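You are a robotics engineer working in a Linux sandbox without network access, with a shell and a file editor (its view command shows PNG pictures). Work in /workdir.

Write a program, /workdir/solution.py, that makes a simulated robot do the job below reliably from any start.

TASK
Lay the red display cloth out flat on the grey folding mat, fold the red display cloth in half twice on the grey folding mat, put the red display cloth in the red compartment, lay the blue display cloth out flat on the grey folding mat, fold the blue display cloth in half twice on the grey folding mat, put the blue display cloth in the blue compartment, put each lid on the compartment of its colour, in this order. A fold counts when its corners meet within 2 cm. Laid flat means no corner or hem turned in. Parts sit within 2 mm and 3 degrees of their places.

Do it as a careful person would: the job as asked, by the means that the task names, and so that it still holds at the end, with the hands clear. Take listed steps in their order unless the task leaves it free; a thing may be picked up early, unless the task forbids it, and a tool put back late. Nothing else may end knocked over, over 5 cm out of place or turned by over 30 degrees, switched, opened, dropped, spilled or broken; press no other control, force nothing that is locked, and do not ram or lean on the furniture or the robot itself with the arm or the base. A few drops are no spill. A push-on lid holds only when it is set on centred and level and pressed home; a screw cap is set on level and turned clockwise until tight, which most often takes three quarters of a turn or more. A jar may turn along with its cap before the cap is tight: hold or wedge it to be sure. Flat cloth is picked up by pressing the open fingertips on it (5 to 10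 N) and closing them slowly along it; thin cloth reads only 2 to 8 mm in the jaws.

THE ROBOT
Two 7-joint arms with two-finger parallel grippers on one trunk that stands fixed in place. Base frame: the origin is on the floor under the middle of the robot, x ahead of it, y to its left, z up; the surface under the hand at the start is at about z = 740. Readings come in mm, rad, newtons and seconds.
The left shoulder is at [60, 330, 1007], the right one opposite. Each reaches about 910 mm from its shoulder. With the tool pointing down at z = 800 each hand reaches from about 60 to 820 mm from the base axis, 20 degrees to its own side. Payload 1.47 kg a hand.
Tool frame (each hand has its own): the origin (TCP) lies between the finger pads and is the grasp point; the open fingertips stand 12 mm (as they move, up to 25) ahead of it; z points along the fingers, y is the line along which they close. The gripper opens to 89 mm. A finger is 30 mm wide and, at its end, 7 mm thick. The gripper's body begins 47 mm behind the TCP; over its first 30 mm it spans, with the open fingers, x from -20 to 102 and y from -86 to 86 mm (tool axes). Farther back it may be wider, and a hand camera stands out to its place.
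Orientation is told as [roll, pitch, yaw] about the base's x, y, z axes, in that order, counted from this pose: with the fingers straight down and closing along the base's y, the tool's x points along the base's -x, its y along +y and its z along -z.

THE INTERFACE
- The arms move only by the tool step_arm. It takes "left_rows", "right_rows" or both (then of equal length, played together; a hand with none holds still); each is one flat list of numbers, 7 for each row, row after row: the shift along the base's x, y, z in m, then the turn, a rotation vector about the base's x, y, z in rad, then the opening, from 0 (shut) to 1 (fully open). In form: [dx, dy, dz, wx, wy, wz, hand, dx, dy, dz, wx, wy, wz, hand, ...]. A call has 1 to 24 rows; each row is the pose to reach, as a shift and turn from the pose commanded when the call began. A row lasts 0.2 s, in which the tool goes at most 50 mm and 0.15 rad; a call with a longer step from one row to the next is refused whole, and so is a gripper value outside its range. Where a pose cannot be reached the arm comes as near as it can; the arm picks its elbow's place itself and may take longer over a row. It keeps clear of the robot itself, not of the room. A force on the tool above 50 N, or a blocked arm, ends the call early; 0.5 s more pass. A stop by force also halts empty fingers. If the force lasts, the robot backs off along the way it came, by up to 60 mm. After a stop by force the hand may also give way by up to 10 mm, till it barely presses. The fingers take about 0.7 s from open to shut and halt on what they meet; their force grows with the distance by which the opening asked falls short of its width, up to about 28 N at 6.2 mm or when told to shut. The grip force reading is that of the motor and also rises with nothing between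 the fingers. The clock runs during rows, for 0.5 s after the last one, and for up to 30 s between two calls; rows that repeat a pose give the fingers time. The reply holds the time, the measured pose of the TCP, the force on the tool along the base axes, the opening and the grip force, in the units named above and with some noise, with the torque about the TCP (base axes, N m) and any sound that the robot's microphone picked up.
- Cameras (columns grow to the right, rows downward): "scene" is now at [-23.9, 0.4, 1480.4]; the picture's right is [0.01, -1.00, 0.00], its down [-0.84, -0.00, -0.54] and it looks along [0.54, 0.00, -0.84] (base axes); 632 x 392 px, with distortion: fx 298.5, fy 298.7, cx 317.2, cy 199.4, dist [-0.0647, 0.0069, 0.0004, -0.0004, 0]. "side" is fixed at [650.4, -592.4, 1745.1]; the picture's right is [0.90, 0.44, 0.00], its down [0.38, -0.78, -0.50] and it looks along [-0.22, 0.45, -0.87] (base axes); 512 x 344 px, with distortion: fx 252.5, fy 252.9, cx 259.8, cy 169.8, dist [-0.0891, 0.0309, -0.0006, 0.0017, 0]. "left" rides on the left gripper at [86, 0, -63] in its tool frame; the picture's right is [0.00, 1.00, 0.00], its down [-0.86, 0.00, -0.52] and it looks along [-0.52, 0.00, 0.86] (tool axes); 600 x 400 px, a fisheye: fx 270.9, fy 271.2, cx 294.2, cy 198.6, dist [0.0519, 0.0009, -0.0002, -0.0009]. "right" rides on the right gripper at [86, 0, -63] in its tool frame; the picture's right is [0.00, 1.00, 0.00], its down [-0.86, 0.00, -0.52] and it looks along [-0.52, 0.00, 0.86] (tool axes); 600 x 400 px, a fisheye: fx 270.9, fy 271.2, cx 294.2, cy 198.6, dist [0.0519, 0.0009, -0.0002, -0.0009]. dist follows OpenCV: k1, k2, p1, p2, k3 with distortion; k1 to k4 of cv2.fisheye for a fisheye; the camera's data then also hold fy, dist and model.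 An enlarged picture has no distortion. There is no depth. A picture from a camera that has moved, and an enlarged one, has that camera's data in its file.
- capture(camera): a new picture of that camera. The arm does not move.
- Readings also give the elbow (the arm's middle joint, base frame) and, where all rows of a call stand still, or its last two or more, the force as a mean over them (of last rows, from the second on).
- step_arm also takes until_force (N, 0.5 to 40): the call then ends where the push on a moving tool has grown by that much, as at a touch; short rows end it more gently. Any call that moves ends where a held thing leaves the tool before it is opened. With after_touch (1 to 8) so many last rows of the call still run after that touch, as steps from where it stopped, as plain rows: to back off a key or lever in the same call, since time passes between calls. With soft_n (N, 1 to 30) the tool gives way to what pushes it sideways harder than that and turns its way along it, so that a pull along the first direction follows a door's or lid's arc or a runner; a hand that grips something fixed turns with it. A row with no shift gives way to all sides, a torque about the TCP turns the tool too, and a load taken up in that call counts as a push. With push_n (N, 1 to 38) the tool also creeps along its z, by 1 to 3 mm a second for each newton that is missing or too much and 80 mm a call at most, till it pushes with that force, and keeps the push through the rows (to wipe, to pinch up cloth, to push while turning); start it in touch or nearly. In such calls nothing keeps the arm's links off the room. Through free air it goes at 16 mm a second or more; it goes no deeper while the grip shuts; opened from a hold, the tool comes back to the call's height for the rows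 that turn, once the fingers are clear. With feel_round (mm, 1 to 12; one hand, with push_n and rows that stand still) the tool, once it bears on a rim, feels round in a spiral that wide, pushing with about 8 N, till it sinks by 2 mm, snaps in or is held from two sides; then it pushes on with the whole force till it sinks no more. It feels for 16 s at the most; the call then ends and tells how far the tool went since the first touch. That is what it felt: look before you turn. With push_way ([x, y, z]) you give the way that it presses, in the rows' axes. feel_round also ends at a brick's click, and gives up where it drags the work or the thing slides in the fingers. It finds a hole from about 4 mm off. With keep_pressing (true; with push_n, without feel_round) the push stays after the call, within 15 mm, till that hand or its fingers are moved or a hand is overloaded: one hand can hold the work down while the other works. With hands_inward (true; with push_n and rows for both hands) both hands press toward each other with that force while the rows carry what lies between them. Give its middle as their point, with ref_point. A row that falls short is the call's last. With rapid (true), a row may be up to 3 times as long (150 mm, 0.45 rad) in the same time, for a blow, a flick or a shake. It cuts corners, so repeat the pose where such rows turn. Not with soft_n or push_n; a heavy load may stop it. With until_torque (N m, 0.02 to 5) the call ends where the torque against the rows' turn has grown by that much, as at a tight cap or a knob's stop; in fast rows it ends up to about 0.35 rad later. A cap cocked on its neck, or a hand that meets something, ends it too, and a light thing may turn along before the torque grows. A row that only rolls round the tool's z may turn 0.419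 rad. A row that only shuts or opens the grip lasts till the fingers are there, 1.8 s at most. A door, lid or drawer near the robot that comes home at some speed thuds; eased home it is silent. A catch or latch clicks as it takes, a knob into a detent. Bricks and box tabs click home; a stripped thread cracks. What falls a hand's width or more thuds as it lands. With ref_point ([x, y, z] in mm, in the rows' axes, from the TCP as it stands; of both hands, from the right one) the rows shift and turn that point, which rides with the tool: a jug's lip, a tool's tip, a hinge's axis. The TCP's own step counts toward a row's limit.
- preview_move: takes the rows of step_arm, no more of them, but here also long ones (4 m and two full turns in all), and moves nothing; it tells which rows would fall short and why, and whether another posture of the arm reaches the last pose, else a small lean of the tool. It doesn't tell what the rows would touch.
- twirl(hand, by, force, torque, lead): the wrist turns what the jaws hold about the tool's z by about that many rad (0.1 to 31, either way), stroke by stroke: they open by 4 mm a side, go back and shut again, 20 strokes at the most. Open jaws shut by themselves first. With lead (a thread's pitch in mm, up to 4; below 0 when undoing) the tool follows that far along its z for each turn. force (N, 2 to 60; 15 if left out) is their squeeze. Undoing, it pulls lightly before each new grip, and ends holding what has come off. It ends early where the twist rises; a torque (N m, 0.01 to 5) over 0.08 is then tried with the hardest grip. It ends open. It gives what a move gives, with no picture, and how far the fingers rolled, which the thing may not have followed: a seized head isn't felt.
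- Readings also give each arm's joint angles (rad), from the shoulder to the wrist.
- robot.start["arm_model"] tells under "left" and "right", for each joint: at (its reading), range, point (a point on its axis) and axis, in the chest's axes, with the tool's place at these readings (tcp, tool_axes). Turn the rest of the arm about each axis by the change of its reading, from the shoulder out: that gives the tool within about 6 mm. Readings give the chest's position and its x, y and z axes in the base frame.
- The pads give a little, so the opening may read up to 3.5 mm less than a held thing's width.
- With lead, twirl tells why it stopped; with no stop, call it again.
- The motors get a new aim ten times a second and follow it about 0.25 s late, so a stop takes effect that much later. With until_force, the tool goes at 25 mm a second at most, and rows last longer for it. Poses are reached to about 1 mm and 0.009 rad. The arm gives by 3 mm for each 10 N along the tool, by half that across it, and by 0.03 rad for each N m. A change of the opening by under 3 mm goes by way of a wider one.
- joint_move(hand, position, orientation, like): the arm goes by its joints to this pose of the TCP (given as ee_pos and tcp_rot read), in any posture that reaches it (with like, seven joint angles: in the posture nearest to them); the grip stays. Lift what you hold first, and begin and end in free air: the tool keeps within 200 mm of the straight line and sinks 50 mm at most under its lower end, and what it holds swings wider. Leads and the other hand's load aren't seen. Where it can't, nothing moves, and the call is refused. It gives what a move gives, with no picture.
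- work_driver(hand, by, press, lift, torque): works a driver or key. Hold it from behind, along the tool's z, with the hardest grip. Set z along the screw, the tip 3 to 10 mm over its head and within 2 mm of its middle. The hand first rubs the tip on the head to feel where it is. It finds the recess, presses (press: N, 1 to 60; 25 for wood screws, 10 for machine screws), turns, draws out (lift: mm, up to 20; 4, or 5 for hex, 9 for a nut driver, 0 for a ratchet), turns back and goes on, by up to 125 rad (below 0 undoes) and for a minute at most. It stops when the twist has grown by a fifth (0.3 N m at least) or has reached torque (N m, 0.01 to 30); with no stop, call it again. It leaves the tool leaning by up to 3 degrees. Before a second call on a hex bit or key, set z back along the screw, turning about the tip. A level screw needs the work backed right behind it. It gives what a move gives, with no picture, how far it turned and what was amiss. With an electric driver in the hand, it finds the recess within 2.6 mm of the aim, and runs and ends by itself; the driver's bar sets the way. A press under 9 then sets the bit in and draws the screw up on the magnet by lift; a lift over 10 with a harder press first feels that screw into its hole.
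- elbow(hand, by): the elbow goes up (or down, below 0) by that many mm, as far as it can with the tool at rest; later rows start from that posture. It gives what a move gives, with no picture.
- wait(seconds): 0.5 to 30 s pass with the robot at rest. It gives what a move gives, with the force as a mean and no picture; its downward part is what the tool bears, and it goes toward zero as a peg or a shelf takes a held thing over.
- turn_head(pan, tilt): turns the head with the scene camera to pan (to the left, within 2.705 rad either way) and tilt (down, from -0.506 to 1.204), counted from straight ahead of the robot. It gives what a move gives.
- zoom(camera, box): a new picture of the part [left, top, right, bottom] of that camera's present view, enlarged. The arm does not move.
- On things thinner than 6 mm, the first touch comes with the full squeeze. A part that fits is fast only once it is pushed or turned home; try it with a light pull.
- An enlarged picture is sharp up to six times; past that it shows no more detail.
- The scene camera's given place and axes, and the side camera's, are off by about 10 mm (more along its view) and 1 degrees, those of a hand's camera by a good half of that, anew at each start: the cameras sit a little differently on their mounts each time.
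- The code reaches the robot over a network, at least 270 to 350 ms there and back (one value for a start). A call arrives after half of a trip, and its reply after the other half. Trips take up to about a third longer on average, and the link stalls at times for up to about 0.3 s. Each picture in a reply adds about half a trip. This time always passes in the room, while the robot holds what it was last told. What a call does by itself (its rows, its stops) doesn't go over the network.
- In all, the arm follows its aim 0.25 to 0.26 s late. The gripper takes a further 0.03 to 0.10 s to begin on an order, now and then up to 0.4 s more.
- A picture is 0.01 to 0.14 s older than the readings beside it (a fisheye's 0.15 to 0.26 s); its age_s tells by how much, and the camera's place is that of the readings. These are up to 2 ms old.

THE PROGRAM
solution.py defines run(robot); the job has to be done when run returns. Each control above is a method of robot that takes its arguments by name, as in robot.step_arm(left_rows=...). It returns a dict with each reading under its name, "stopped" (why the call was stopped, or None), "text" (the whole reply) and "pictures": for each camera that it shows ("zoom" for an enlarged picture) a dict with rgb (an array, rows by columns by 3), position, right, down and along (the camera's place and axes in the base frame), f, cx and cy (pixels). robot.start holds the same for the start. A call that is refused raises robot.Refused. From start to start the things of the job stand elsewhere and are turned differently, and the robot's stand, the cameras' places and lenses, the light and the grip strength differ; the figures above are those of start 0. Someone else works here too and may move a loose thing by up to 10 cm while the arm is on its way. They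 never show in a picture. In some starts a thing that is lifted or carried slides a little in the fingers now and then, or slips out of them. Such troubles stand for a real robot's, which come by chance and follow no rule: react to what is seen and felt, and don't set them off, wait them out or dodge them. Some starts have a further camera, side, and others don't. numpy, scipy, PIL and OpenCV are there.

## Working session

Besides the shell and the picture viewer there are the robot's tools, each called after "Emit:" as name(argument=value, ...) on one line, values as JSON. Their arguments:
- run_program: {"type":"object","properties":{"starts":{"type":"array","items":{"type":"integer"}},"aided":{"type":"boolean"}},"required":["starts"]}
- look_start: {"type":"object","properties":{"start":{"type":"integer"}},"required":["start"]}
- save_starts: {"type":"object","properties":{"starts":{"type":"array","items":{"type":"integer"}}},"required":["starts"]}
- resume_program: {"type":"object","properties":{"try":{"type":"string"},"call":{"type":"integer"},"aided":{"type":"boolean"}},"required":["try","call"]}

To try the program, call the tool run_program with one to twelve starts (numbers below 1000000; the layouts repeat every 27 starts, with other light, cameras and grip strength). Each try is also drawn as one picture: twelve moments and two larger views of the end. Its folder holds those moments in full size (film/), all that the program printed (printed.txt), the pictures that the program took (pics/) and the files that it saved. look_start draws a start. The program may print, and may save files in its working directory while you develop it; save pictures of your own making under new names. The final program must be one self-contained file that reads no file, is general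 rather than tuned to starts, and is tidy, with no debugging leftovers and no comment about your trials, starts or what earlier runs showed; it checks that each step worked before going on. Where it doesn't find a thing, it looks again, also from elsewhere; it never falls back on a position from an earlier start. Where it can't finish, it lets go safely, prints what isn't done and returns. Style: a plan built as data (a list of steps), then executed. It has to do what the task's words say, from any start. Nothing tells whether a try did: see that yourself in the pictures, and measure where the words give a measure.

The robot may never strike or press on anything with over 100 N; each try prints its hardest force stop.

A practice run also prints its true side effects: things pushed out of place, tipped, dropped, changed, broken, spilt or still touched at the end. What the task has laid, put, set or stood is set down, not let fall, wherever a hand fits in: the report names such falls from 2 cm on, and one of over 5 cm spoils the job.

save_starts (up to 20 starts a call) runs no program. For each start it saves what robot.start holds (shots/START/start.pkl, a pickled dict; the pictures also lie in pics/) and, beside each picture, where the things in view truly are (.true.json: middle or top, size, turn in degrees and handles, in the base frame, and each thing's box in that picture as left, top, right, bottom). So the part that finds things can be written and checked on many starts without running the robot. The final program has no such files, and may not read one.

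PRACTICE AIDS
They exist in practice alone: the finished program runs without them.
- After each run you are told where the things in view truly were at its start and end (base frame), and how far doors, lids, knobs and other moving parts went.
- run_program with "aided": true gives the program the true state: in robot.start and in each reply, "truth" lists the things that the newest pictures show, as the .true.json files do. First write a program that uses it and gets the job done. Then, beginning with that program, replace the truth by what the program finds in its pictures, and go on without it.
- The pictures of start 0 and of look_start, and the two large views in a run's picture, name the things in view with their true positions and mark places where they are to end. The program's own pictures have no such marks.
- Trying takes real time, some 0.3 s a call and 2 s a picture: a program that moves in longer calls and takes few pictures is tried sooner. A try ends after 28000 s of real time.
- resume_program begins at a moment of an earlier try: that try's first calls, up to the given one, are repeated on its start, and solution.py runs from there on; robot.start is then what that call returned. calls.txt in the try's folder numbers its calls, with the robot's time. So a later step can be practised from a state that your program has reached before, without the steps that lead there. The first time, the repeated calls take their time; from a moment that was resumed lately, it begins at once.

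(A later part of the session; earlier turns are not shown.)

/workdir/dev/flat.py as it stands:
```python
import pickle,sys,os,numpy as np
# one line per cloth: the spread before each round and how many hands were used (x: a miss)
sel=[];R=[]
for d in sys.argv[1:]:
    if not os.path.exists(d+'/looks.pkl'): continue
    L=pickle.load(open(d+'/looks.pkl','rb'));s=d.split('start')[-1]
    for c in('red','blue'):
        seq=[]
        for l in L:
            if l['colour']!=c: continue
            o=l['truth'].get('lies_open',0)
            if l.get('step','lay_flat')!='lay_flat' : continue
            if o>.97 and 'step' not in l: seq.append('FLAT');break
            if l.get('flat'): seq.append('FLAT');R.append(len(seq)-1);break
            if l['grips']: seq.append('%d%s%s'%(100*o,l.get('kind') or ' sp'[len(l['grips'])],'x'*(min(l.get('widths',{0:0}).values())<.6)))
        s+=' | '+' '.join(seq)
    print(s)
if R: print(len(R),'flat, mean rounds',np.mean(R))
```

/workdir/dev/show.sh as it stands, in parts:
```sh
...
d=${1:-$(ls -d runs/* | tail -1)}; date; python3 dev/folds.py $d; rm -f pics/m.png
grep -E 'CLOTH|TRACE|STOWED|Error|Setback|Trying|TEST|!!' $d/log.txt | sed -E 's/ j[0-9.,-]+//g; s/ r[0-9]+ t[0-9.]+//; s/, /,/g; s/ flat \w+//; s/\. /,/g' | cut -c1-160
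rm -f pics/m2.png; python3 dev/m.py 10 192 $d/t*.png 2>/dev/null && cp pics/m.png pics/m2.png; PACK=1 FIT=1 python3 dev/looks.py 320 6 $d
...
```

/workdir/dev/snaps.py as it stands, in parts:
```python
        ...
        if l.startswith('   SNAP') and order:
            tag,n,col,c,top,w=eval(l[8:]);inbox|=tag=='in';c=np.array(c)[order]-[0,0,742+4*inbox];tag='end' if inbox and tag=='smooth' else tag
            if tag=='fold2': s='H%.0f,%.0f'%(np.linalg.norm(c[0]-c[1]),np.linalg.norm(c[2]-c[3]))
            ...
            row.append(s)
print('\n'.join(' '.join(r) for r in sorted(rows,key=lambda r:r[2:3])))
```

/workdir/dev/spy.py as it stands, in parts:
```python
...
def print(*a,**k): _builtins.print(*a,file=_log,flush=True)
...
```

Emit:
run_program(starts=[0,4,5,7,9,10,11,15,19,20,21,26], aided=true)

```text
start 0: the program ran to its end; ended at 833 s after 309 calls; force stops 0; side effects: none; picture: runs/040_start0/film.png
truly, at the start (base frame, mm): red display cloth middle [363.0, 347.0, 761.0], its own corners [[402.0, 351.0, 743.0], [421.0, 288.0, 744.0], [406.0, 251.0, 743.0], [281.0, 377.0, 742.0]], 24% lying open; grey folding mat top [440.0, 86.0, 742.0], turned -90.0 degrees; red compartment top [337.0, -197.0, 746.0], turned -90.0 degrees; blue display cloth middle [593.0, 396.0, 760.0], its own corners [[571.0, 419.0, 741.0], [584.0, 476.0, 759.0], [686.0, 464.0, 745.0], [531.0, 369.0, 760.0]], 22% lying open; blue compartment top [513.0, -197.0, 746.0], turned -90.0 degrees; red box lid middle [592.0, -411.0, 756.0], turned 166.0 degrees; blue box lid middle [346.0, -426.0, 756.0], turned -175.0 degrees; cloth box middle [425.0, -197.0, 762.0], turned -90.0 degrees
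truly, at the end (base frame, mm): red display cloth middle [324.0, -201.0, 753.0], its own corners [[369.0, -123.0, 747.0], [352.0, -127.0, 753.0], [356.0, -123.0, 756.0], [362.0, -132.0, 766.0]], 25% lying open; grey folding mat top [440.0, 86.0, 742.0], turned -90.0 degrees; red compartment top [337.0, -197.0, 746.0], turned -90.0 degrees; blue display cloth middle [503.0, -193.0, 752.0], its own corners [[540.0, -118.0, 753.0], [550.0, -132.0, 763.0], [550.0, -116.0, 749.0], [544.0, -119.0, 749.0]], 26% lying open; blue compartment top [513.0, -197.0, 746.0], turned -90.0 degrees; red box lid middle [592.0, -411.0, 756.0], turned 166.0 degrees; blue box lid middle [346.0, -426.0, 756.0], turned -175.0 degrees; cloth box middle [425.0, -197.0, 762.0], turned -90.0 degrees

start 4: the program ran to its end; ended at 822 s after 330 calls; force stops 0; side effects: none; picture: runs/040_start4/film.png
truly, at the start (base frame, mm): red display cloth middle [428.0, 343.0, 761.0], its own corners [[455.0, 323.0, 741.0], [434.0, 263.0, 758.0], [375.0, 241.0, 744.0], [394.0, 419.0, 742.0]], 24% lying open; grey folding mat top [490.0, 86.0, 742.0], turned -90.0 degrees; red compartment top [387.0, -197.0, 746.0], turned -90.0 degrees; blue display cloth middle [621.0, 428.0, 761.0], its own corners [[603.0, 453.0, 742.0], [625.0, 504.0, 753.0], [720.0, 486.0, 741.0], [545.0, 415.0, 741.0]], 22% lying open; blue compartment top [563.0, -197.0, 746.0], turned -90.0 degrees; red box lid middle [598.0, -419.0, 756.0], turned 156.0 degrees; blue box lid middle [378.0, -419.0, 756.0], turned -90.0 degrees; cloth box middle [475.0, -197.0, 762.0], turned -90.0 degrees
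truly, at the end (base frame, mm): red display cloth middle [376.0, -189.0, 762.0], its own corners [[375.0, -82.0, 788.0], [360.0, -102.0, 797.0], [462.0, -180.0, 755.0], [430.0, -155.0, 747.0]], 31% lying open; grey folding mat top [490.0, 86.0, 742.0], turned -90.0 degrees; red compartment top [389.0, -217.0, 746.0], turned -99.0 degrees; blue display cloth middle [557.0, -242.0, 752.0], its own corners [[606.0, -174.0, 761.0], [609.0, -176.0, 761.0], [614.0, -172.0, 752.0], [601.0, -180.0, 759.0]], 26% lying open; blue compartment top [563.0, -245.0, 746.0], turned -99.0 degrees; red box lid middle [601.0, -441.0, 756.0], turned 161.0 degrees; blue box lid middle [378.0, -419.0, 756.0], turned -90.0 degrees; cloth box middle [476.0, -231.0, 762.0], turned -99.0 degrees

start 5: the program ran to its end; ended at 659 s after 245 calls; force stops 0; side effects: none; picture: runs/040_start5/film.png
truly, at the start (base frame, mm): red display cloth middle [469.0, 235.0, 756.0], its own corners [[495.0, 223.0, 742.0], [491.0, 168.0, 749.0], [411.0, 131.0, 748.0], [556.0, 242.0, 741.0]], 25% lying open; grey folding mat top [490.0, -64.0, 742.0], turned -90.0 degrees; red compartment top [387.0, -347.0, 746.0], turned -90.0 degrees; blue display cloth middle [595.0, 196.0, 758.0], its own corners [[572.0, 228.0, 743.0], [578.0, 295.0, 762.0], [622.0, 293.0, 749.0], [649.0, 104.0, 743.0]], 28% lying open; blue compartment top [563.0, -347.0, 746.0], turned -90.0 degrees; red box lid middle [762.0, -580.0, 756.0], turned -136.0 degrees; blue box lid middle [466.0, -611.0, 756.0], turned 5.0 degrees; cloth box middle [475.0, -347.0, 762.0], turned -90.0 degrees
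truly, at the end (base frame, mm): red display cloth middle [387.0, -347.0, 751.0], its own corners [[441.0, -276.0, 749.0], [451.0, -295.0, 763.0], [436.0, -275.0, 756.0], [441.0, -281.0, 754.0]], 27% lying open; grey folding mat top [490.0, -64.0, 742.0], turned -90.0 degrees; red compartment top [387.0, -347.0, 746.0], turned -90.0 degrees; blue display cloth middle [565.0, -350.0, 751.0], its own corners [[605.0, -279.0, 751.0], [610.0, -291.0, 752.0], [623.0, -281.0, 750.0], [626.0, -284.0, 753.0]], 27% lying open; blue compartment top [563.0, -347.0, 746.0], turned -90.0 degrees; red box lid middle [762.0, -580.0, 756.0], turned -136.0 degrees; blue box lid middle [466.0, -611.0, 756.0], turned 5.0 degrees; cloth box middle [475.0, -347.0, 762.0], turned -90.0 degrees

start 7: the program ran to its end; ended at 633 s after 245 calls; force stops 0; side effects: none; picture: runs/040_start7/film.png
truly, at the start (base frame, mm): red display cloth middle [454.0, 285.0, 757.0], its own corners [[509.0, 307.0, 748.0], [535.0, 261.0, 749.0], [439.0, 168.0, 742.0], [398.0, 334.0, 750.0]], 28% lying open; grey folding mat top [590.0, -14.0, 742.0], turned -90.0 degrees; red compartment top [487.0, -297.0, 746.0], turned -90.0 degrees; blue display cloth middle [695.0, 297.0, 760.0], its own corners [[644.0, 315.0, 743.0], [667.0, 377.0, 751.0], [770.0, 373.0, 742.0], [736.0, 212.0, 741.0]], 28% lying open; blue compartment top [663.0, -297.0, 746.0], turned -90.0 degrees; red box lid middle [759.0, -505.0, 756.0], turned -95.0 degrees; blue box lid middle [522.0, -520.0, 756.0], turned -79.0 degrees
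truly, at the end (base frame, mm): red display cloth middle [485.0, -294.0, 751.0], its own corners [[544.0, -229.0, 757.0], [536.0, -227.0, 747.0], [553.0, -250.0, 765.0], [541.0, -230.0, 758.0]], 27% lying open; grey folding mat top [590.0, -14.0, 742.0], turned -90.0 degrees; red compartment top [487.0, -297.0, 746.0], turned -90.0 degrees; blue display cloth middle [663.0, -298.0, 750.0], its own corners [[723.0, -233.0, 754.0], [714.0, -230.0, 751.0], [721.0, -240.0, 754.0], [722.0, -230.0, 747.0]], 26% lying open; blue compartment top [663.0, -297.0, 746.0], turned -90.0 degrees; red box lid middle [759.0, -505.0, 756.0], turned -95.0 degrees; blue box lid middle [522.0, -520.0, 756.0], turned -79.0 degrees; cloth box middle [575.0, -297.0, 762.0], turned -90.0 degrees

start 9: the program ran to its end; ended at 865 s after 294 calls; force stops 0; side effects: none; picture: runs/040_start9/film.png
truly, at the start (base frame, mm): red display cloth middle [417.0, 254.0, 755.0], its own corners [[449.0, 237.0, 741.0], [437.0, 177.0, 758.0], [389.0, 124.0, 743.0], [356.0, 360.0, 743.0]], 34% lying open; grey folding mat top [490.0, -14.0, 742.0], turned -90.0 degrees; red compartment top [387.0, -297.0, 746.0], turned -90.0 degrees; blue display cloth middle [643.0, 305.0, 761.0], its own corners [[624.0, 321.0, 742.0], [636.0, 374.0, 752.0], [738.0, 352.0, 741.0], [569.0, 344.0, 741.0]], 22% lying open; blue compartment top [563.0, -297.0, 746.0], turned -90.0 degrees; red box lid middle [639.0, -571.0, 756.0], turned -20.0 degrees; blue box lid middle [406.0, -557.0, 756.0], turned -89.0 degrees; cloth box middle [475.0, -297.0, 762.0], turned -90.0 degrees
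truly, at the end (base frame, mm): red display cloth middle [469.0, 17.0, 751.0], its own corners [[468.0, 170.0, 756.0], [440.0, 85.0, 760.0], [431.0, -113.0, 747.0], [498.0, 29.0, 746.0]], 39% lying open; grey folding mat top [490.0, -14.0, 742.0], turned -90.0 degrees; red compartment top [387.0, -297.0, 746.0], turned -90.0 degrees; blue display cloth middle [643.0, 305.0, 761.0], its own corners [[624.0, 321.0, 742.0], [636.0, 374.0, 752.0], [738.0, 352.0, 741.0], [569.0, 344.0, 741.0]], 22% lying open; blue compartment top [563.0, -297.0, 746.0], turned -90.0 degrees; red box lid middle [639.0, -571.0, 756.0], turned -20.0 degrees; blue box lid middle [406.0, -557.0, 756.0], turned -89.0 degrees; cloth box middle [475.0, -297.0, 762.0], turned -90.0 degrees

start 10: the program ran to its end; ended at 871 s after 294 calls; force stops 0; side effects: display cloth blue is still touched; picture: runs/040_start10/film.png
truly, at the start (base frame, mm): red display cloth middle [549.0, 368.0, 761.0], its own corners [[581.0, 350.0, 742.0], [617.0, 303.0, 763.0], [580.0, 278.0, 741.0], [485.0, 436.0, 741.0]], 24% lying open; grey folding mat top [640.0, 86.0, 742.0], turned -90.0 degrees; red compartment top [537.0, -197.0, 746.0], turned -90.0 degrees; blue display cloth middle [738.0, 389.0, 758.0], its own corners [[718.0, 401.0, 741.0], [737.0, 468.0, 758.0], [784.0, 468.0, 741.0], [662.0, 401.0, 741.0]], 22% lying open; blue compartment top [713.0, -197.0, 746.0], turned -90.0 degrees; red box lid middle [790.0, -476.0, 756.0], turned 94.0 degrees; blue box lid middle [559.0, -431.0, 756.0], turned -129.0 degrees; cloth box middle [625.0, -197.0, 762.0], turned -90.0 degrees
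truly, at the end (base frame, mm): red display cloth middle [529.0, -190.0, 751.0], its own corners [[575.0, -126.0, 761.0], [576.0, -121.0, 768.0], [581.0, -116.0, 747.0], [585.0, -144.0, 764.0]], 27% lying open; grey folding mat top [640.0, 86.0, 742.0], turned -90.0 degrees; red compartment top [537.0, -197.0, 746.0], turned -90.0 degrees; blue display cloth middle [549.0, 355.0, 969.0], its own corners [[599.0, 347.0, 1119.0], [616.0, 359.0, 939.0], [501.0, 382.0, 809.0], [592.0, 362.0, 892.0]], 17% lying open; blue compartment top [713.0, -197.0, 746.0], turned -90.0 degrees; red box lid middle [790.0, -476.0, 756.0], turned 94.0 degrees; blue box lid middle [559.0, -431.0, 756.0], turned -129.0 degrees; cloth box middle [625.0, -197.0, 762.0], turned -90.0 degrees

start 11: the program ran to its end; ended at 919 s after 329 calls; force stops 0; side effects: display cloth blue is still touched; picture: runs/040_start11/film.png
truly, at the start (base frame, mm): red display cloth middle [579.0, 381.0, 758.0], its own corners [[613.0, 343.0, 741.0], [596.0, 282.0, 759.0], [541.0, 286.0, 750.0], [571.0, 484.0, 741.0]], 28% lying open; grey folding mat top [640.0, 86.0, 742.0], turned -90.0 degrees; red compartment top [537.0, -197.0, 746.0], turned -90.0 degrees; blue display cloth middle [735.0, 377.0, 758.0], its own corners [[704.0, 401.0, 741.0], [723.0, 464.0, 761.0], [769.0, 482.0, 741.0], [707.0, 312.0, 779.0]], 23% lying open; blue compartment top [713.0, -197.0, 746.0], turned -90.0 degrees; red box lid middle [813.0, -427.0, 756.0], turned 150.0 degrees; blue box lid middle [564.0, -412.0, 756.0], turned -86.0 degrees; cloth box middle [625.0, -197.0, 762.0], turned -90.0 degrees
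truly, at the end (base frame, mm): red display cloth middle [531.0, -195.0, 751.0], its own corners [[577.0, -124.0, 754.0], [584.0, -125.0, 749.0], [584.0, -121.0, 747.0], [581.0, -136.0, 756.0]], 26% lying open; grey folding mat top [640.0, 86.0, 742.0], turned -90.0 degrees; red compartment top [537.0, -197.0, 746.0], turned -90.0 degrees; blue display cloth middle [597.0, 70.0, 746.0], its own corners [[723.0, -62.0, 747.0], [722.0, 192.0, 754.0], [493.0, 196.0, 756.0], [493.0, -45.0, 756.0]], 93% lying open; blue compartment top [713.0, -197.0, 746.0], turned -90.0 degrees; red box lid middle [813.0, -427.0, 756.0], turned 150.0 degrees; blue box lid middle [564.0, -412.0, 756.0], turned -86.0 degrees; cloth box middle [625.0, -197.0, 762.0], turned -90.0 degrees

start 15: the program ran to its end; ended at 846 s after 292 calls; force stops 0; side effects: display cloth blue is still touched; picture: runs/040_start15/film.png
truly, at the start (base frame, mm): red display cloth middle [397.0, 218.0, 761.0], its own corners [[424.0, 198.0, 742.0], [425.0, 138.0, 756.0], [377.0, 118.0, 741.0], [437.0, 291.0, 757.0]], 20% lying open; grey folding mat top [490.0, -114.0, 742.0], turned -90.0 degrees; red compartment top [387.0, -397.0, 746.0], turned -90.0 degrees; blue display cloth middle [642.0, 162.0, 759.0], its own corners [[616.0, 171.0, 741.0], [613.0, 230.0, 754.0], [667.0, 276.0, 741.0], [570.0, 146.0, 741.0]], 22% lying open; blue compartment top [563.0, -397.0, 746.0], turned -90.0 degrees; red box lid middle [649.0, -645.0, 756.0], turned 65.0 degrees; blue box lid middle [428.0, -663.0, 756.0], turned -87.0 degrees; cloth box middle [475.0, -397.0, 762.0], turned -90.0 degrees
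truly, at the end (base frame, mm): red display cloth middle [380.0, -384.0, 752.0], its own corners [[449.0, -319.0, 748.0], [424.0, -316.0, 760.0], [433.0, -326.0, 761.0], [419.0, -316.0, 750.0]], 26% lying open; grey folding mat top [490.0, -114.0, 742.0], turned -90.0 degrees; red compartment top [387.0, -397.0, 746.0], turned -90.0 degrees; blue display cloth middle [513.0, -32.0, 750.0], its own corners [[590.0, -197.0, 753.0], [475.0, -10.0, 743.0], [482.0, 146.0, 755.0], [459.0, -22.0, 759.0]], 38% lying open; blue compartment top [563.0, -397.0, 746.0], turned -90.0 degrees; red box lid middle [649.0, -645.0, 756.0], turned 65.0 degrees; blue box lid middle [428.0, -663.0, 756.0], turned -87.0 degrees; cloth box middle [475.0, -397.0, 762.0], turned -90.0 degrees

start 19: the program ran to its end; ended at 628 s after 227 calls; force stops 0; side effects: none; picture: runs/040_start19/film.png
truly, at the start (base frame, mm): red display cloth middle [352.0, 232.0, 758.0], its own corners [[381.0, 215.0, 742.0], [377.0, 164.0, 747.0], [293.0, 129.0, 741.0], [340.0, 291.0, 759.0]], 22% lying open; grey folding mat top [440.0, -114.0, 742.0], turned -90.0 degrees; red compartment top [337.0, -397.0, 746.0], turned -90.0 degrees; blue display cloth middle [625.0, 154.0, 760.0], its own corners [[588.0, 179.0, 741.0], [611.0, 235.0, 750.0], [668.0, 257.0, 745.0], [571.0, 105.0, 779.0]], 22% lying open; blue compartment top [513.0, -397.0, 746.0], turned -90.0 degrees; red box lid middle [528.0, -625.0, 756.0], turned -89.0 degrees; blue box lid middle [318.0, -595.0, 756.0], turned -95.0 degrees; cloth box middle [425.0, -397.0, 762.0], turned -90.0 degrees
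truly, at the end (base frame, mm): red display cloth middle [342.0, -395.0, 751.0], its own corners [[414.0, -338.0, 749.0], [415.0, -340.0, 747.0], [401.0, -349.0, 762.0], [388.0, -332.0, 759.0]], 27% lying open; grey folding mat top [440.0, -114.0, 742.0], turned -90.0 degrees; red compartment top [337.0, -397.0, 746.0], turned -90.0 degrees; blue display cloth middle [525.0, -391.0, 751.0], its own corners [[594.0, -337.0, 753.0], [591.0, -328.0, 747.0], [590.0, -342.0, 753.0], [577.0, -331.0, 759.0]], 26% lying open; blue compartment top [513.0, -397.0, 746.0], turned -90.0 degrees; red box lid middle [528.0, -625.0, 756.0], turned -89.0 degrees; blue box lid middle [318.0, -595.0, 756.0], turned -95.0 degrees; cloth box middle [425.0, -397.0, 762.0], turned -90.0 degrees

start 20: the program ran to its end; ended at 549 s after 212 calls; force stops 0; side effects: none; picture: runs/040_start20/film.png
truly, at the start (base frame, mm): red display cloth middle [378.0, 362.0, 757.0], its own corners [[404.0, 331.0, 741.0], [395.0, 277.0, 752.0], [261.0, 318.0, 741.0], [452.0, 399.0, 754.0]], 27% lying open; grey folding mat top [490.0, 36.0, 742.0], turned -90.0 degrees; red compartment top [387.0, -247.0, 746.0], turned -90.0 degrees; blue display cloth middle [604.0, 343.0, 760.0], its own corners [[591.0, 356.0, 742.0], [611.0, 407.0, 752.0], [674.0, 432.0, 741.0], [534.0, 368.0, 741.0]], 21% lying open; blue compartment top [563.0, -247.0, 746.0], turned -90.0 degrees; red box lid middle [594.0, -493.0, 756.0], turned 100.0 degrees; blue box lid middle [388.0, -455.0, 756.0], turned -177.0 degrees; cloth box middle [475.0, -247.0, 762.0], turned -90.0 degrees
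truly, at the end (base frame, mm): red display cloth middle [391.0, -250.0, 753.0], its own corners [[449.0, -193.0, 764.0], [459.0, -223.0, 747.0], [459.0, -199.0, 757.0], [442.0, -184.0, 750.0]], 24% lying open; grey folding mat top [490.0, 36.0, 742.0], turned -90.0 degrees; red compartment top [387.0, -247.0, 746.0], turned -90.0 degrees; blue display cloth middle [563.0, -235.0, 750.0], its own corners [[621.0, -169.0, 748.0], [625.0, -172.0, 747.0], [625.0, -181.0, 757.0], [610.0, -167.0, 759.0]], 27% lying open; blue compartment top [563.0, -247.0, 746.0], turned -90.0 degrees; red box lid middle [594.0, -493.0, 756.0], turned 100.0 degrees; blue box lid middle [388.0, -455.0, 756.0], turned -177.0 degrees; cloth box middle [475.0, -247.0, 762.0], turned -90.0 degrees

start 21: the program ran to its end; ended at 890 s after 322 calls; force stops 0; side effects: display cloth blue is still touched; picture: runs/040_start21/film.png
truly, at the start (base frame, mm): red display cloth middle [392.0, 355.0, 758.0], its own corners [[424.0, 346.0, 742.0], [423.0, 289.0, 756.0], [372.0, 255.0, 742.0], [464.0, 330.0, 741.0]], 23% lying open; grey folding mat top [490.0, 36.0, 742.0], turned -90.0 degrees; red compartment top [387.0, -247.0, 746.0], turned -90.0 degrees; blue display cloth middle [587.0, 355.0, 760.0], its own corners [[551.0, 379.0, 742.0], [561.0, 431.0, 746.0], [706.0, 412.0, 741.0], [522.0, 333.0, 759.0]], 22% lying open; blue compartment top [563.0, -247.0, 746.0], turned -90.0 degrees; red box lid middle [633.0, -472.0, 756.0], turned 165.0 degrees; blue box lid middle [393.0, -470.0, 756.0], turned -87.0 degrees; cloth box middle [475.0, -247.0, 762.0], turned -90.0 degrees
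truly, at the end (base frame, mm): red display cloth middle [389.0, -240.0, 751.0], its own corners [[445.0, -166.0, 750.0], [440.0, -187.0, 759.0], [455.0, -199.0, 760.0], [451.0, -168.0, 747.0]], 27% lying open; grey folding mat top [490.0, 36.0, 742.0], turned -90.0 degrees; red compartment top [387.0, -247.0, 746.0], turned -90.0 degrees; blue display cloth middle [467.0, 57.0, 745.0], its own corners [[341.0, -61.0, 745.0], [564.0, -60.0, 760.0], [604.0, 152.0, 744.0], [355.0, 160.0, 743.0]], 81% lying open; blue compartment top [563.0, -247.0, 746.0], turned -90.0 degrees; red box lid middle [633.0, -472.0, 756.0], turned 165.0 degrees; blue box lid middle [393.0, -470.0, 756.0], turned -87.0 degrees; cloth box middle [475.0, -247.0, 762.0], turned -90.0 degrees

start 26: the program ran to its end; ended at 613 s after 237 calls; force stops 0; side effects: none; picture: runs/040_start26/film.png
truly, at the start (base frame, mm): red display cloth middle [485.0, 303.0, 764.0], its own corners [[514.0, 314.0, 742.0], [538.0, 260.0, 751.0], [522.0, 219.0, 741.0], [513.0, 370.0, 772.0]], 20% lying open; grey folding mat top [540.0, -14.0, 742.0], turned -90.0 degrees; red compartment top [437.0, -297.0, 746.0], turned -90.0 degrees; blue display cloth middle [688.0, 247.0, 763.0], its own corners [[675.0, 270.0, 741.0], [678.0, 334.0, 763.0], [727.0, 329.0, 741.0], [645.0, 180.0, 765.0]], 19% lying open; blue compartment top [613.0, -297.0, 746.0], turned -90.0 degrees; red box lid middle [819.0, -531.0, 756.0], turned 31.0 degrees; blue box lid middle [471.0, -551.0, 756.0], turned 23.0 degrees; cloth box middle [525.0, -297.0, 762.0], turned -90.0 degrees
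truly, at the end (base frame, mm): red display cloth middle [435.0, -289.0, 752.0], its own corners [[500.0, -236.0, 749.0], [499.0, -230.0, 747.0], [494.0, -221.0, 752.0], [486.0, -222.0, 751.0]], 25% lying open; grey folding mat top [540.0, -14.0, 742.0], turned -90.0 degrees; red compartment top [437.0, -297.0, 746.0], turned -90.0 degrees; blue display cloth middle [610.0, -299.0, 753.0], its own corners [[666.0, -243.0, 748.0], [647.0, -236.0, 747.0], [676.0, -233.0, 750.0], [666.0, -254.0, 747.0]], 27% lying open; blue compartment top [613.0, -297.0, 746.0], turned -90.0 degrees; red box lid middle [819.0, -531.0, 756.0], turned 31.0 degrees; blue box lid middle [471.0, -551.0, 756.0], turned 23.0 degrees; cloth box middle [525.0, -297.0, 762.0], turned -90.0 degrees
```

```bash
cd /workdir; sed -i "s/inbox|=tag=='in'/inbox|=tag=='top'/; s/key=lambda r:r\[2:3\]/key=lambda r:[x for x in r if x in('low','lean','hang','off')]/" dev/snaps.py; V=iron,top,end python3 dev/snaps.py runs/040* | cut -c1-260; python3 dev/flat.py runs/040* | cut -c1-150; grep -hE '^(Trying|Could)' runs/040*/log.txt | cut -c1-110 | sort | uniq -c
```

```text
10r H6,15 a70 re 26/15 fo 27/16
4b H39,22 a70 re 131/131 fo 117/117
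9r H4,12 a70 re 92/92 fo 83/81
0r H14,10 a70 re 32/24 fo 25/20 hang ir 23/17[z1|-10,-1,8|-13,3,7|-16,-5,17] to 22/17[z1|-17,-4,7|-13,1,9|-7,-9,20] light en 22/17 top786[z1|-17,-4,7|-13,0,10|-7,-9,20]
20r H15,11 a55 re 37/25 fo 29/19 hang ir 22/12[z1|4,-6,11|-6,-1,7|-3,-12,19] to 44/44[z1|2,25,11|-15,41,5|-6,27,19] light en 43/43 top766[z1|0,24,11|-17,39,4|-10,30,18]
26b H12,12 a55 re 14/10 fo 16/10 hang ir 13/10[z1|2,0,3|-1,10,2|5,6,11] to 30/29[z1|0,10,5|-18,16,1|11,20,8] firm en 29/29 top776[z1|0,11,2|-19,18,1|10,21,4]
4r H13,5 a55 re 30/21 fo 24/18 hang ir 27/23[z1|7,-4,11|-3,-4,9|10,-21,14] to 143/140[z1|-68,68,39|-80,46,51|36,-25,9] light en 135/131 top799[z1|-65,65,40|-77,42,51|36,-18,8]
11r H3,11 a70 re 22/21 fo 20/20 lean ir 16/15[z1|1,-2,2|-8,6,6|-5,-9,9] to 19/17[z1|0,-4,3|-7,-3,8|-3,-17,10] firm en 18/15 top763[z1|0,-4,3|-7,-3,8|-3,-15,10]
15r H40,9 a55 re 44/40 fo 42/40 lean ir 42/41[z5|35,-16,1|32,-14,8|31,-27,13] to 30/30[z4|30,-4,2|5,2,11|14,-10,15] firm en 30/30 top767[z4|30,-3,2|5,0,14|14,-10,15]
19r H5,8 a70 re 23/13 fo 19/12 lean ir 17/12[z1|-2,4,2|-11,5,13|-7,-5,15] to 29/28[z4|0,2,6|-26,9,13|-12,-9,16] firm en 31/28 top769[z1|-1,2,3|-27,8,13|-14,-9,16]
5b H12,5 a70 re 21/21 fo 21/21 lean ir 22/22[z1|8,-4,4|-11,7,3|-7,-9,5] to 22/22[z4|3,-4,7|-18,3,5|-14,-11,5] light en 22/22 top764[z4|3,-3,7|-18,2,5|-13,-10,6]
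7r H12,5 a55 re 34/24 fo 29/22 lean ir 28/21[z1|5,-2,10|1,0,11|10,-19,19] to 34/28[z1|8,-3,11|3,-4,13|15,-24,20] firm en 34/29 top772[z1|8,-2,11|5,-3,12|17,-23,19]
0b H7,12 a55 re 26/19 fo 28/24 low ir 21/17[z3|-7,0,4|-10,3,6|-5,-13,18] to 23/17[z3|-7,-4,4|-10,-3,7|-1,-17,18] firm en 21/17 top776[z3|-6,-3,3|-10,-2,7|0,-16,17]
10r H39,5 a55 re 30/22 fo 25/17 low ir 22/15[z1|-5,-1,13|-8,0,13|-7,-13,17] to 37/33[z1|-3,-5,15|-6,-14,14|3,-33,18] light en 33/28 top768[z1|-5,-5,22|-6,-10,15|4,-28,18]
20b H4,8 a70 re 22/16 fo 18/14 low ir 16/13[z1|-3,2,2|-12,5,10|-6,1,10] to 21/21[z1|-4,4,2|-15,6,13|0,-9,11] firm en 21/21 top767[z1|-4,3,2|-15,5,13|0,-9,11]
26r H4,11 a70 re 48/39 fo 38/38 low ir 38/38[z1|-5,3,2|-28,25,1|-13,25,1] to 19/19[z1|1,-6,3|-12,8,5|-4,9,7] light en 20/20 top772[z1|1,-6,3|-13,8,5|-5,9,6]
4b H16,5 a55 re 15/12 fo 15/14 low ir 9/9[z8|-1,-3,9|-1,1,12|-7,-5,11] to 17/16[z7|-5,-4,16|-8,-2,15|-14,-8,13] firm en 17/15 top770[z6|-5,-4,15|-8,-2,15|-13,-8,13]
19b H7,11 a55 re 29/20 fo 24/19 off ir 22/18[z1|0,-3,6|-18,-2,14|-2,-9,7] to 19/18[z1|3,-9,7|-14,-3,13|-1,-14,7] light en 19/18 top766[z1|3,-9,7|-14,-3,13|-1,-14,7]
21r H6,10 a55 re 34/28 fo 34/29 off ir 35/31[z1|-8,2,4|-11,-18,14|4,-27,19] to 37/36[z1|-5,3,5|-11,-19,13|4,-32,15] firm en 36/34 top768[z1|-6,2,4|-11,-19,13|4,-31,14]
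5r H11,5 a55 re 28/18 fo 26/16 off ir 24/20[z2|-1,-8,9|-7,4,11|2,-14,22] to 27/26[z3|0,-5,9|-5,2,10|9,-20,17] firm en 26/25 top767[z3|0,-5,8|-5,1,10|10,-19,17]
7b H7,4 a70 re 17/13 fo 16/14 off ir 14/14[z1|1,-2,7|-7,1,5|0,-11,8] to 15/14[z2|1,-3,8|-9,0,5|0,-11,8] light en 13/12 top769[z1|1,-3,8|-8,0,5|-1,-10,8]
0 | 24s 35s 48d 52t FLAT | 22s 39d 53t 94S 95S 97S 93S 98S FLAT
10 | 24s 49dx 54h 81hx 79h FLAT | 22s 38s
11 | 28s 56h 77h 82h 82h 82h 86hx 80s 52d 22s 39d 30s 63h 57h 96S FLAT | 23s 55d 33s 41d 63t 96S 97S
15 | 20s 51s 53d 41t 44s 38dx 40s 35d 42t 47s 47d 42t 79h FLAT | 22s 46dx 48h 50h 50s 38d
19 | 22s 36d 59h FLAT | 22s 42d 49t FLAT
20 | 27s 53h FLAT | 21s 40d 52h FLAT
21 | 23s 41d 45t 61h 96S 45s 38d 43t 49h 52h FLAT | 22s 39d 47t 25s 34d 43t 50s 41d 46t 84h
26 | 20sx 21s 53d 50t FLAT | 19s 52h FLAT
4 | 24s 56h FLAT | 22s 45d 45t 80h FLAT
5 | 25s 38d 67h 98S FLAT | 28s 36d 52h FLAT
7 | 28s 48d 46t 84h FLAT | 28s 44d 50tx 50h FLAT
9 | 34s 41d 48t 50hx 49s 38d 50t 66h 73h 85h 85h 86h 84h 90S FLAT | 
19 flat, mean rounds 5.631578947368421
      1 Could not fold the blue cloth in half again: the corners of the blue cloth do not meet.
      2 Could not fold the red cloth in half again: the corners of the red cloth do not meet.
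      2 Could not lay the blue cloth out flat on the mat: the hands would meet.
      3 Could not lay the red cloth out flat on the mat: the red cloth does not come flat.
      1 Trying again: a move ended early: stopped in row 12 (left hand): the held thing left the tool; the commanded p
     13 Trying again: the cloth is not in the fingers.
      4 Trying again: the hands would meet.
      2 Trying again: the hem has bunched up in the fingers.
```

```bash
cd /workdir; cat > dev/f1.py <<'E'
import numpy as np,sys
for d in sys.argv[1:]:
    ws=''
    for l in open(d+'/log.txt'):
        if l.startswith('   CLOTH'): last=np.array(eval(l[l.index('[['):])) if '[[' in l else last
        if 'pinch<fold_over' in l: ws=[x for x in l.split() if x[0]=='w']
        if l.startswith('Done: lay'): order=[np.argmax(last[:,:2]@v) for v in((1,1),(-1,1),(-1,-1),(1,-1))];z0=last[order][:,2]-742
        if l.startswith('   SNAP') and 'fold2' in l:
            tag,n,col,c,top,w=eval(l[8:]);c=np.array(c)[order]-[0,0,742]
            print(d[-2:]+col[0],n,*z0,'L',int(c[0,2]),(c[1]-c[0]*[1,1,0]).astype(int).tolist(),'R',int(c[3,2]),(c[2]-c[3]*[1,1,0]).astype(int).tolist(),*ws)
E
python3 dev/f1.py runs/040*; for s in 0 4 5 7 9 10 11 15 19 20 21 26; do grep -B2 -A1 'would meet' runs/040_start$s/log.txt | sed -E 's/ j[0-9.,-]+//g; s/ r[0-9]+ t[0-9.]+//; s/ F\[[-0-9,]+\]//g' | cut -c1-120 | sed "s/^/$s /"; done
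```

```text
t0r 91 1 1 1 1 L 1 [-12, -1, 9] R 1 [7, 5, 7] w1.8 w1.5
t0b 264 7 10 7 1 L 5 [-7, 0, 4] R 1 [0, 6, 11] w1.6 w1.6
10r 104 4 7 1 1 L 1 [-5, -2, 3] R 1 [-4, 3, 15] w1.5 w2.6
10r 233 1 1 10 1 L 1 [-4, -3, 40] R 1 [1, 2, 5] w1.8 w2.0
11r 210 1 5 5 10 L 1 [1, -3, 2] R 7 [8, 7, 11] w2.3 w2.1
15r 185 15 1 8 4 L 6 [38, -11, 1] R 3 [1, 9, 5] w2.1 w2.3
19r 83 1 10 11 1 L 1 [-3, 4, 2] R 1 [-1, 7, 4] w2.0 w1.8
19b 181 1 1 12 4 L 1 [-1, -4, 7] R 5 [-11, 2, 5] w1.9 w2.4
20r 71 1 1 4 1 L 1 [2, -8, 14] R 1 [2, 3, 11] w2.5 w2.8
20b 166 1 2 11 1 L 1 [-3, 0, 3] R 1 [-8, 2, 3] w1.7 w1.9
21r 185 2 7 5 7 L 1 [-6, 1, 3] R 5 [-7, 7, 6] w2.0 w2.3
26r 88 2 8 8 7 L 1 [-4, 1, 2] R 6 [-10, 4, 5] w1.8 w1.5
26b 192 1 1 2 6 L 1 [-3, 0, 13] R 3 [-3, 4, 14] w2.3 w2.4
t4r 70 1 1 4 1 L 1 [4, -4, 13] R 1 [-4, 1, 3] w2.4 w1.8
t4b 176 1 1 13 4 L 1 [35, -12, 14] R 1 [21, -6, 0] w2.3 w1.9
t4b 284 5 1 11 8 L 6 [-8, -6, 18] R 4 [4, 2, 5] w2.5 w2.1
t5r 97 3 1 14 1 L 2 [-1, -9, 8] R 1 [0, -2, 6] w1.5 w1.9
t5b 200 5 3 5 13 L 2 [8, -8, 6] R 9 [-3, -4, 9] w3.3 w1.7
t7r 91 1 2 11 1 L 1 [6, -4, 11] R 1 [-3, 0, 5] w2.3 w1.9
t7b 200 4 4 6 5 L 2 [2, -4, 7] R 5 [-2, 1, 8] w2.4 w1.7
t9r 189 18 10 18 1 L 8 [-3, -3, 9] R 1 [-11, 1, 6] w1.9 w2.2
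4 #231 stroke<smooth_corners  | L n16 [570.2,183.6,767.5] w39.8 g0 | R n16 [584.6,-24.6,767.3] w39.8 g0
4 #232 stroke<smooth_corners  | L n6 [572.7,188.6,799.6] w51.6 g0 | R n6 [587.6,-31.0,798.2] w52.1 g0
4 Could not lay the blue cloth out flat on the mat: the hands would meet.
4 #233 let_go  | L n3 [573.1,188.7,803.2] w51.6 g0 | R n3 [588.1,-30.5,803.0] w52.1 g0
4 --
4 #239 stroke<smooth_corners  | L n16 [569.2,182.1,767.6] w40.0 g0 | R n16 [586.0,-23.8,767.5] w39.4 g0
4 #240 stroke<smooth_corners  | L n6 [572.3,186.7,799.4] w52.0 g0 | R n6 [588.5,-29.1,799.6] w51.4 g0
4 Could not lay the blue cloth out flat on the mat: the hands would meet.
4 #241 let_go  | L n3 [572.1,186.6,803.6] w52.0 g0 | R n3 [589.1,-28.9,803.3] w51.4 g0
10 #159 spread_out<lay_flat  | L n12 [595.0,186.4,1047.4] w2.8 g14 | R n12 [593.6,-38.4,1047.0] w1.8 g28
10 #160 spread_out<lay_flat [2.5] | L n16 [594.5,185.1,1047.8] w2.8 g13 | R n16 [592.0,-38.2,1048.0] w1.8 g27 !! stopped in
10 Trying again: the hands would meet.
10 #161 let_go<lay_flat  | L n1 [594.4,197.6,1046.5] w2.8 g13 | R n1 [591.2,-25.5,1047.8] w1.8 g28
11 #57 look_down<see_cloth zoom['left'] r201 t
11    CLOTH red spread 0.86 sides [251. 253. 190. 255.] cut [ 5.  3. 16.  6.] TRUE 0.82 765.0 [[472, 196, 747], [476, -47, 
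11 Trying again: the hands would meet.
11 #58 let_go<lay_flat  | L n3 [551.6,18.3,1069.6] w88.6 g0 | R n3 [480.2,-325.5,956.5] w88.6 g0
11 --
11 #62 look_down<see_cloth zoom['left'] r208 t
11    CLOTH red spread 0.86 sides [251. 252. 191. 256.] cut [ 6.  3. 17.  5.] TRUE 0.82 765.0 [[472, 196, 747], [476, -47, 
11 Trying again: the hands would meet.
11 #63 let_go<lay_flat  | L n3 [555.5,9.7,1069.2] w88.6 g0 | R n3 [480.1,-334.4,956.5] w88.6 g0
21 #256 spread_out<lay_flat  | L n12 [475.2,95.4,1047.1] w3.3 g24 | R n12 [485.8,-63.9,1045.0] w2.6 g24
21 #257 spread_out<lay_flat [2.5] | L n24 [475.0,95.9,1047.6] w3.3 g24 | R n24 [485.6,-64.2,1045.2] w2.6 g24 !! stopped in 
21 Trying again: the hands would meet.
21 #258 let_go<lay_flat  | L n12 [475.5,95.8,778.5] w3.3 g24 | R n12 [487.7,-64.3,778.5] w2.6 g24
```

```bash
cd /workdir; PACK=1 FIT=1 python3 dev/looks.py 212 9 runs/040_start11:40-150 runs/040_start9:85-160 runs/040_start15:40-150 runs/040_start21:60-310
```

```text
(no output)
```

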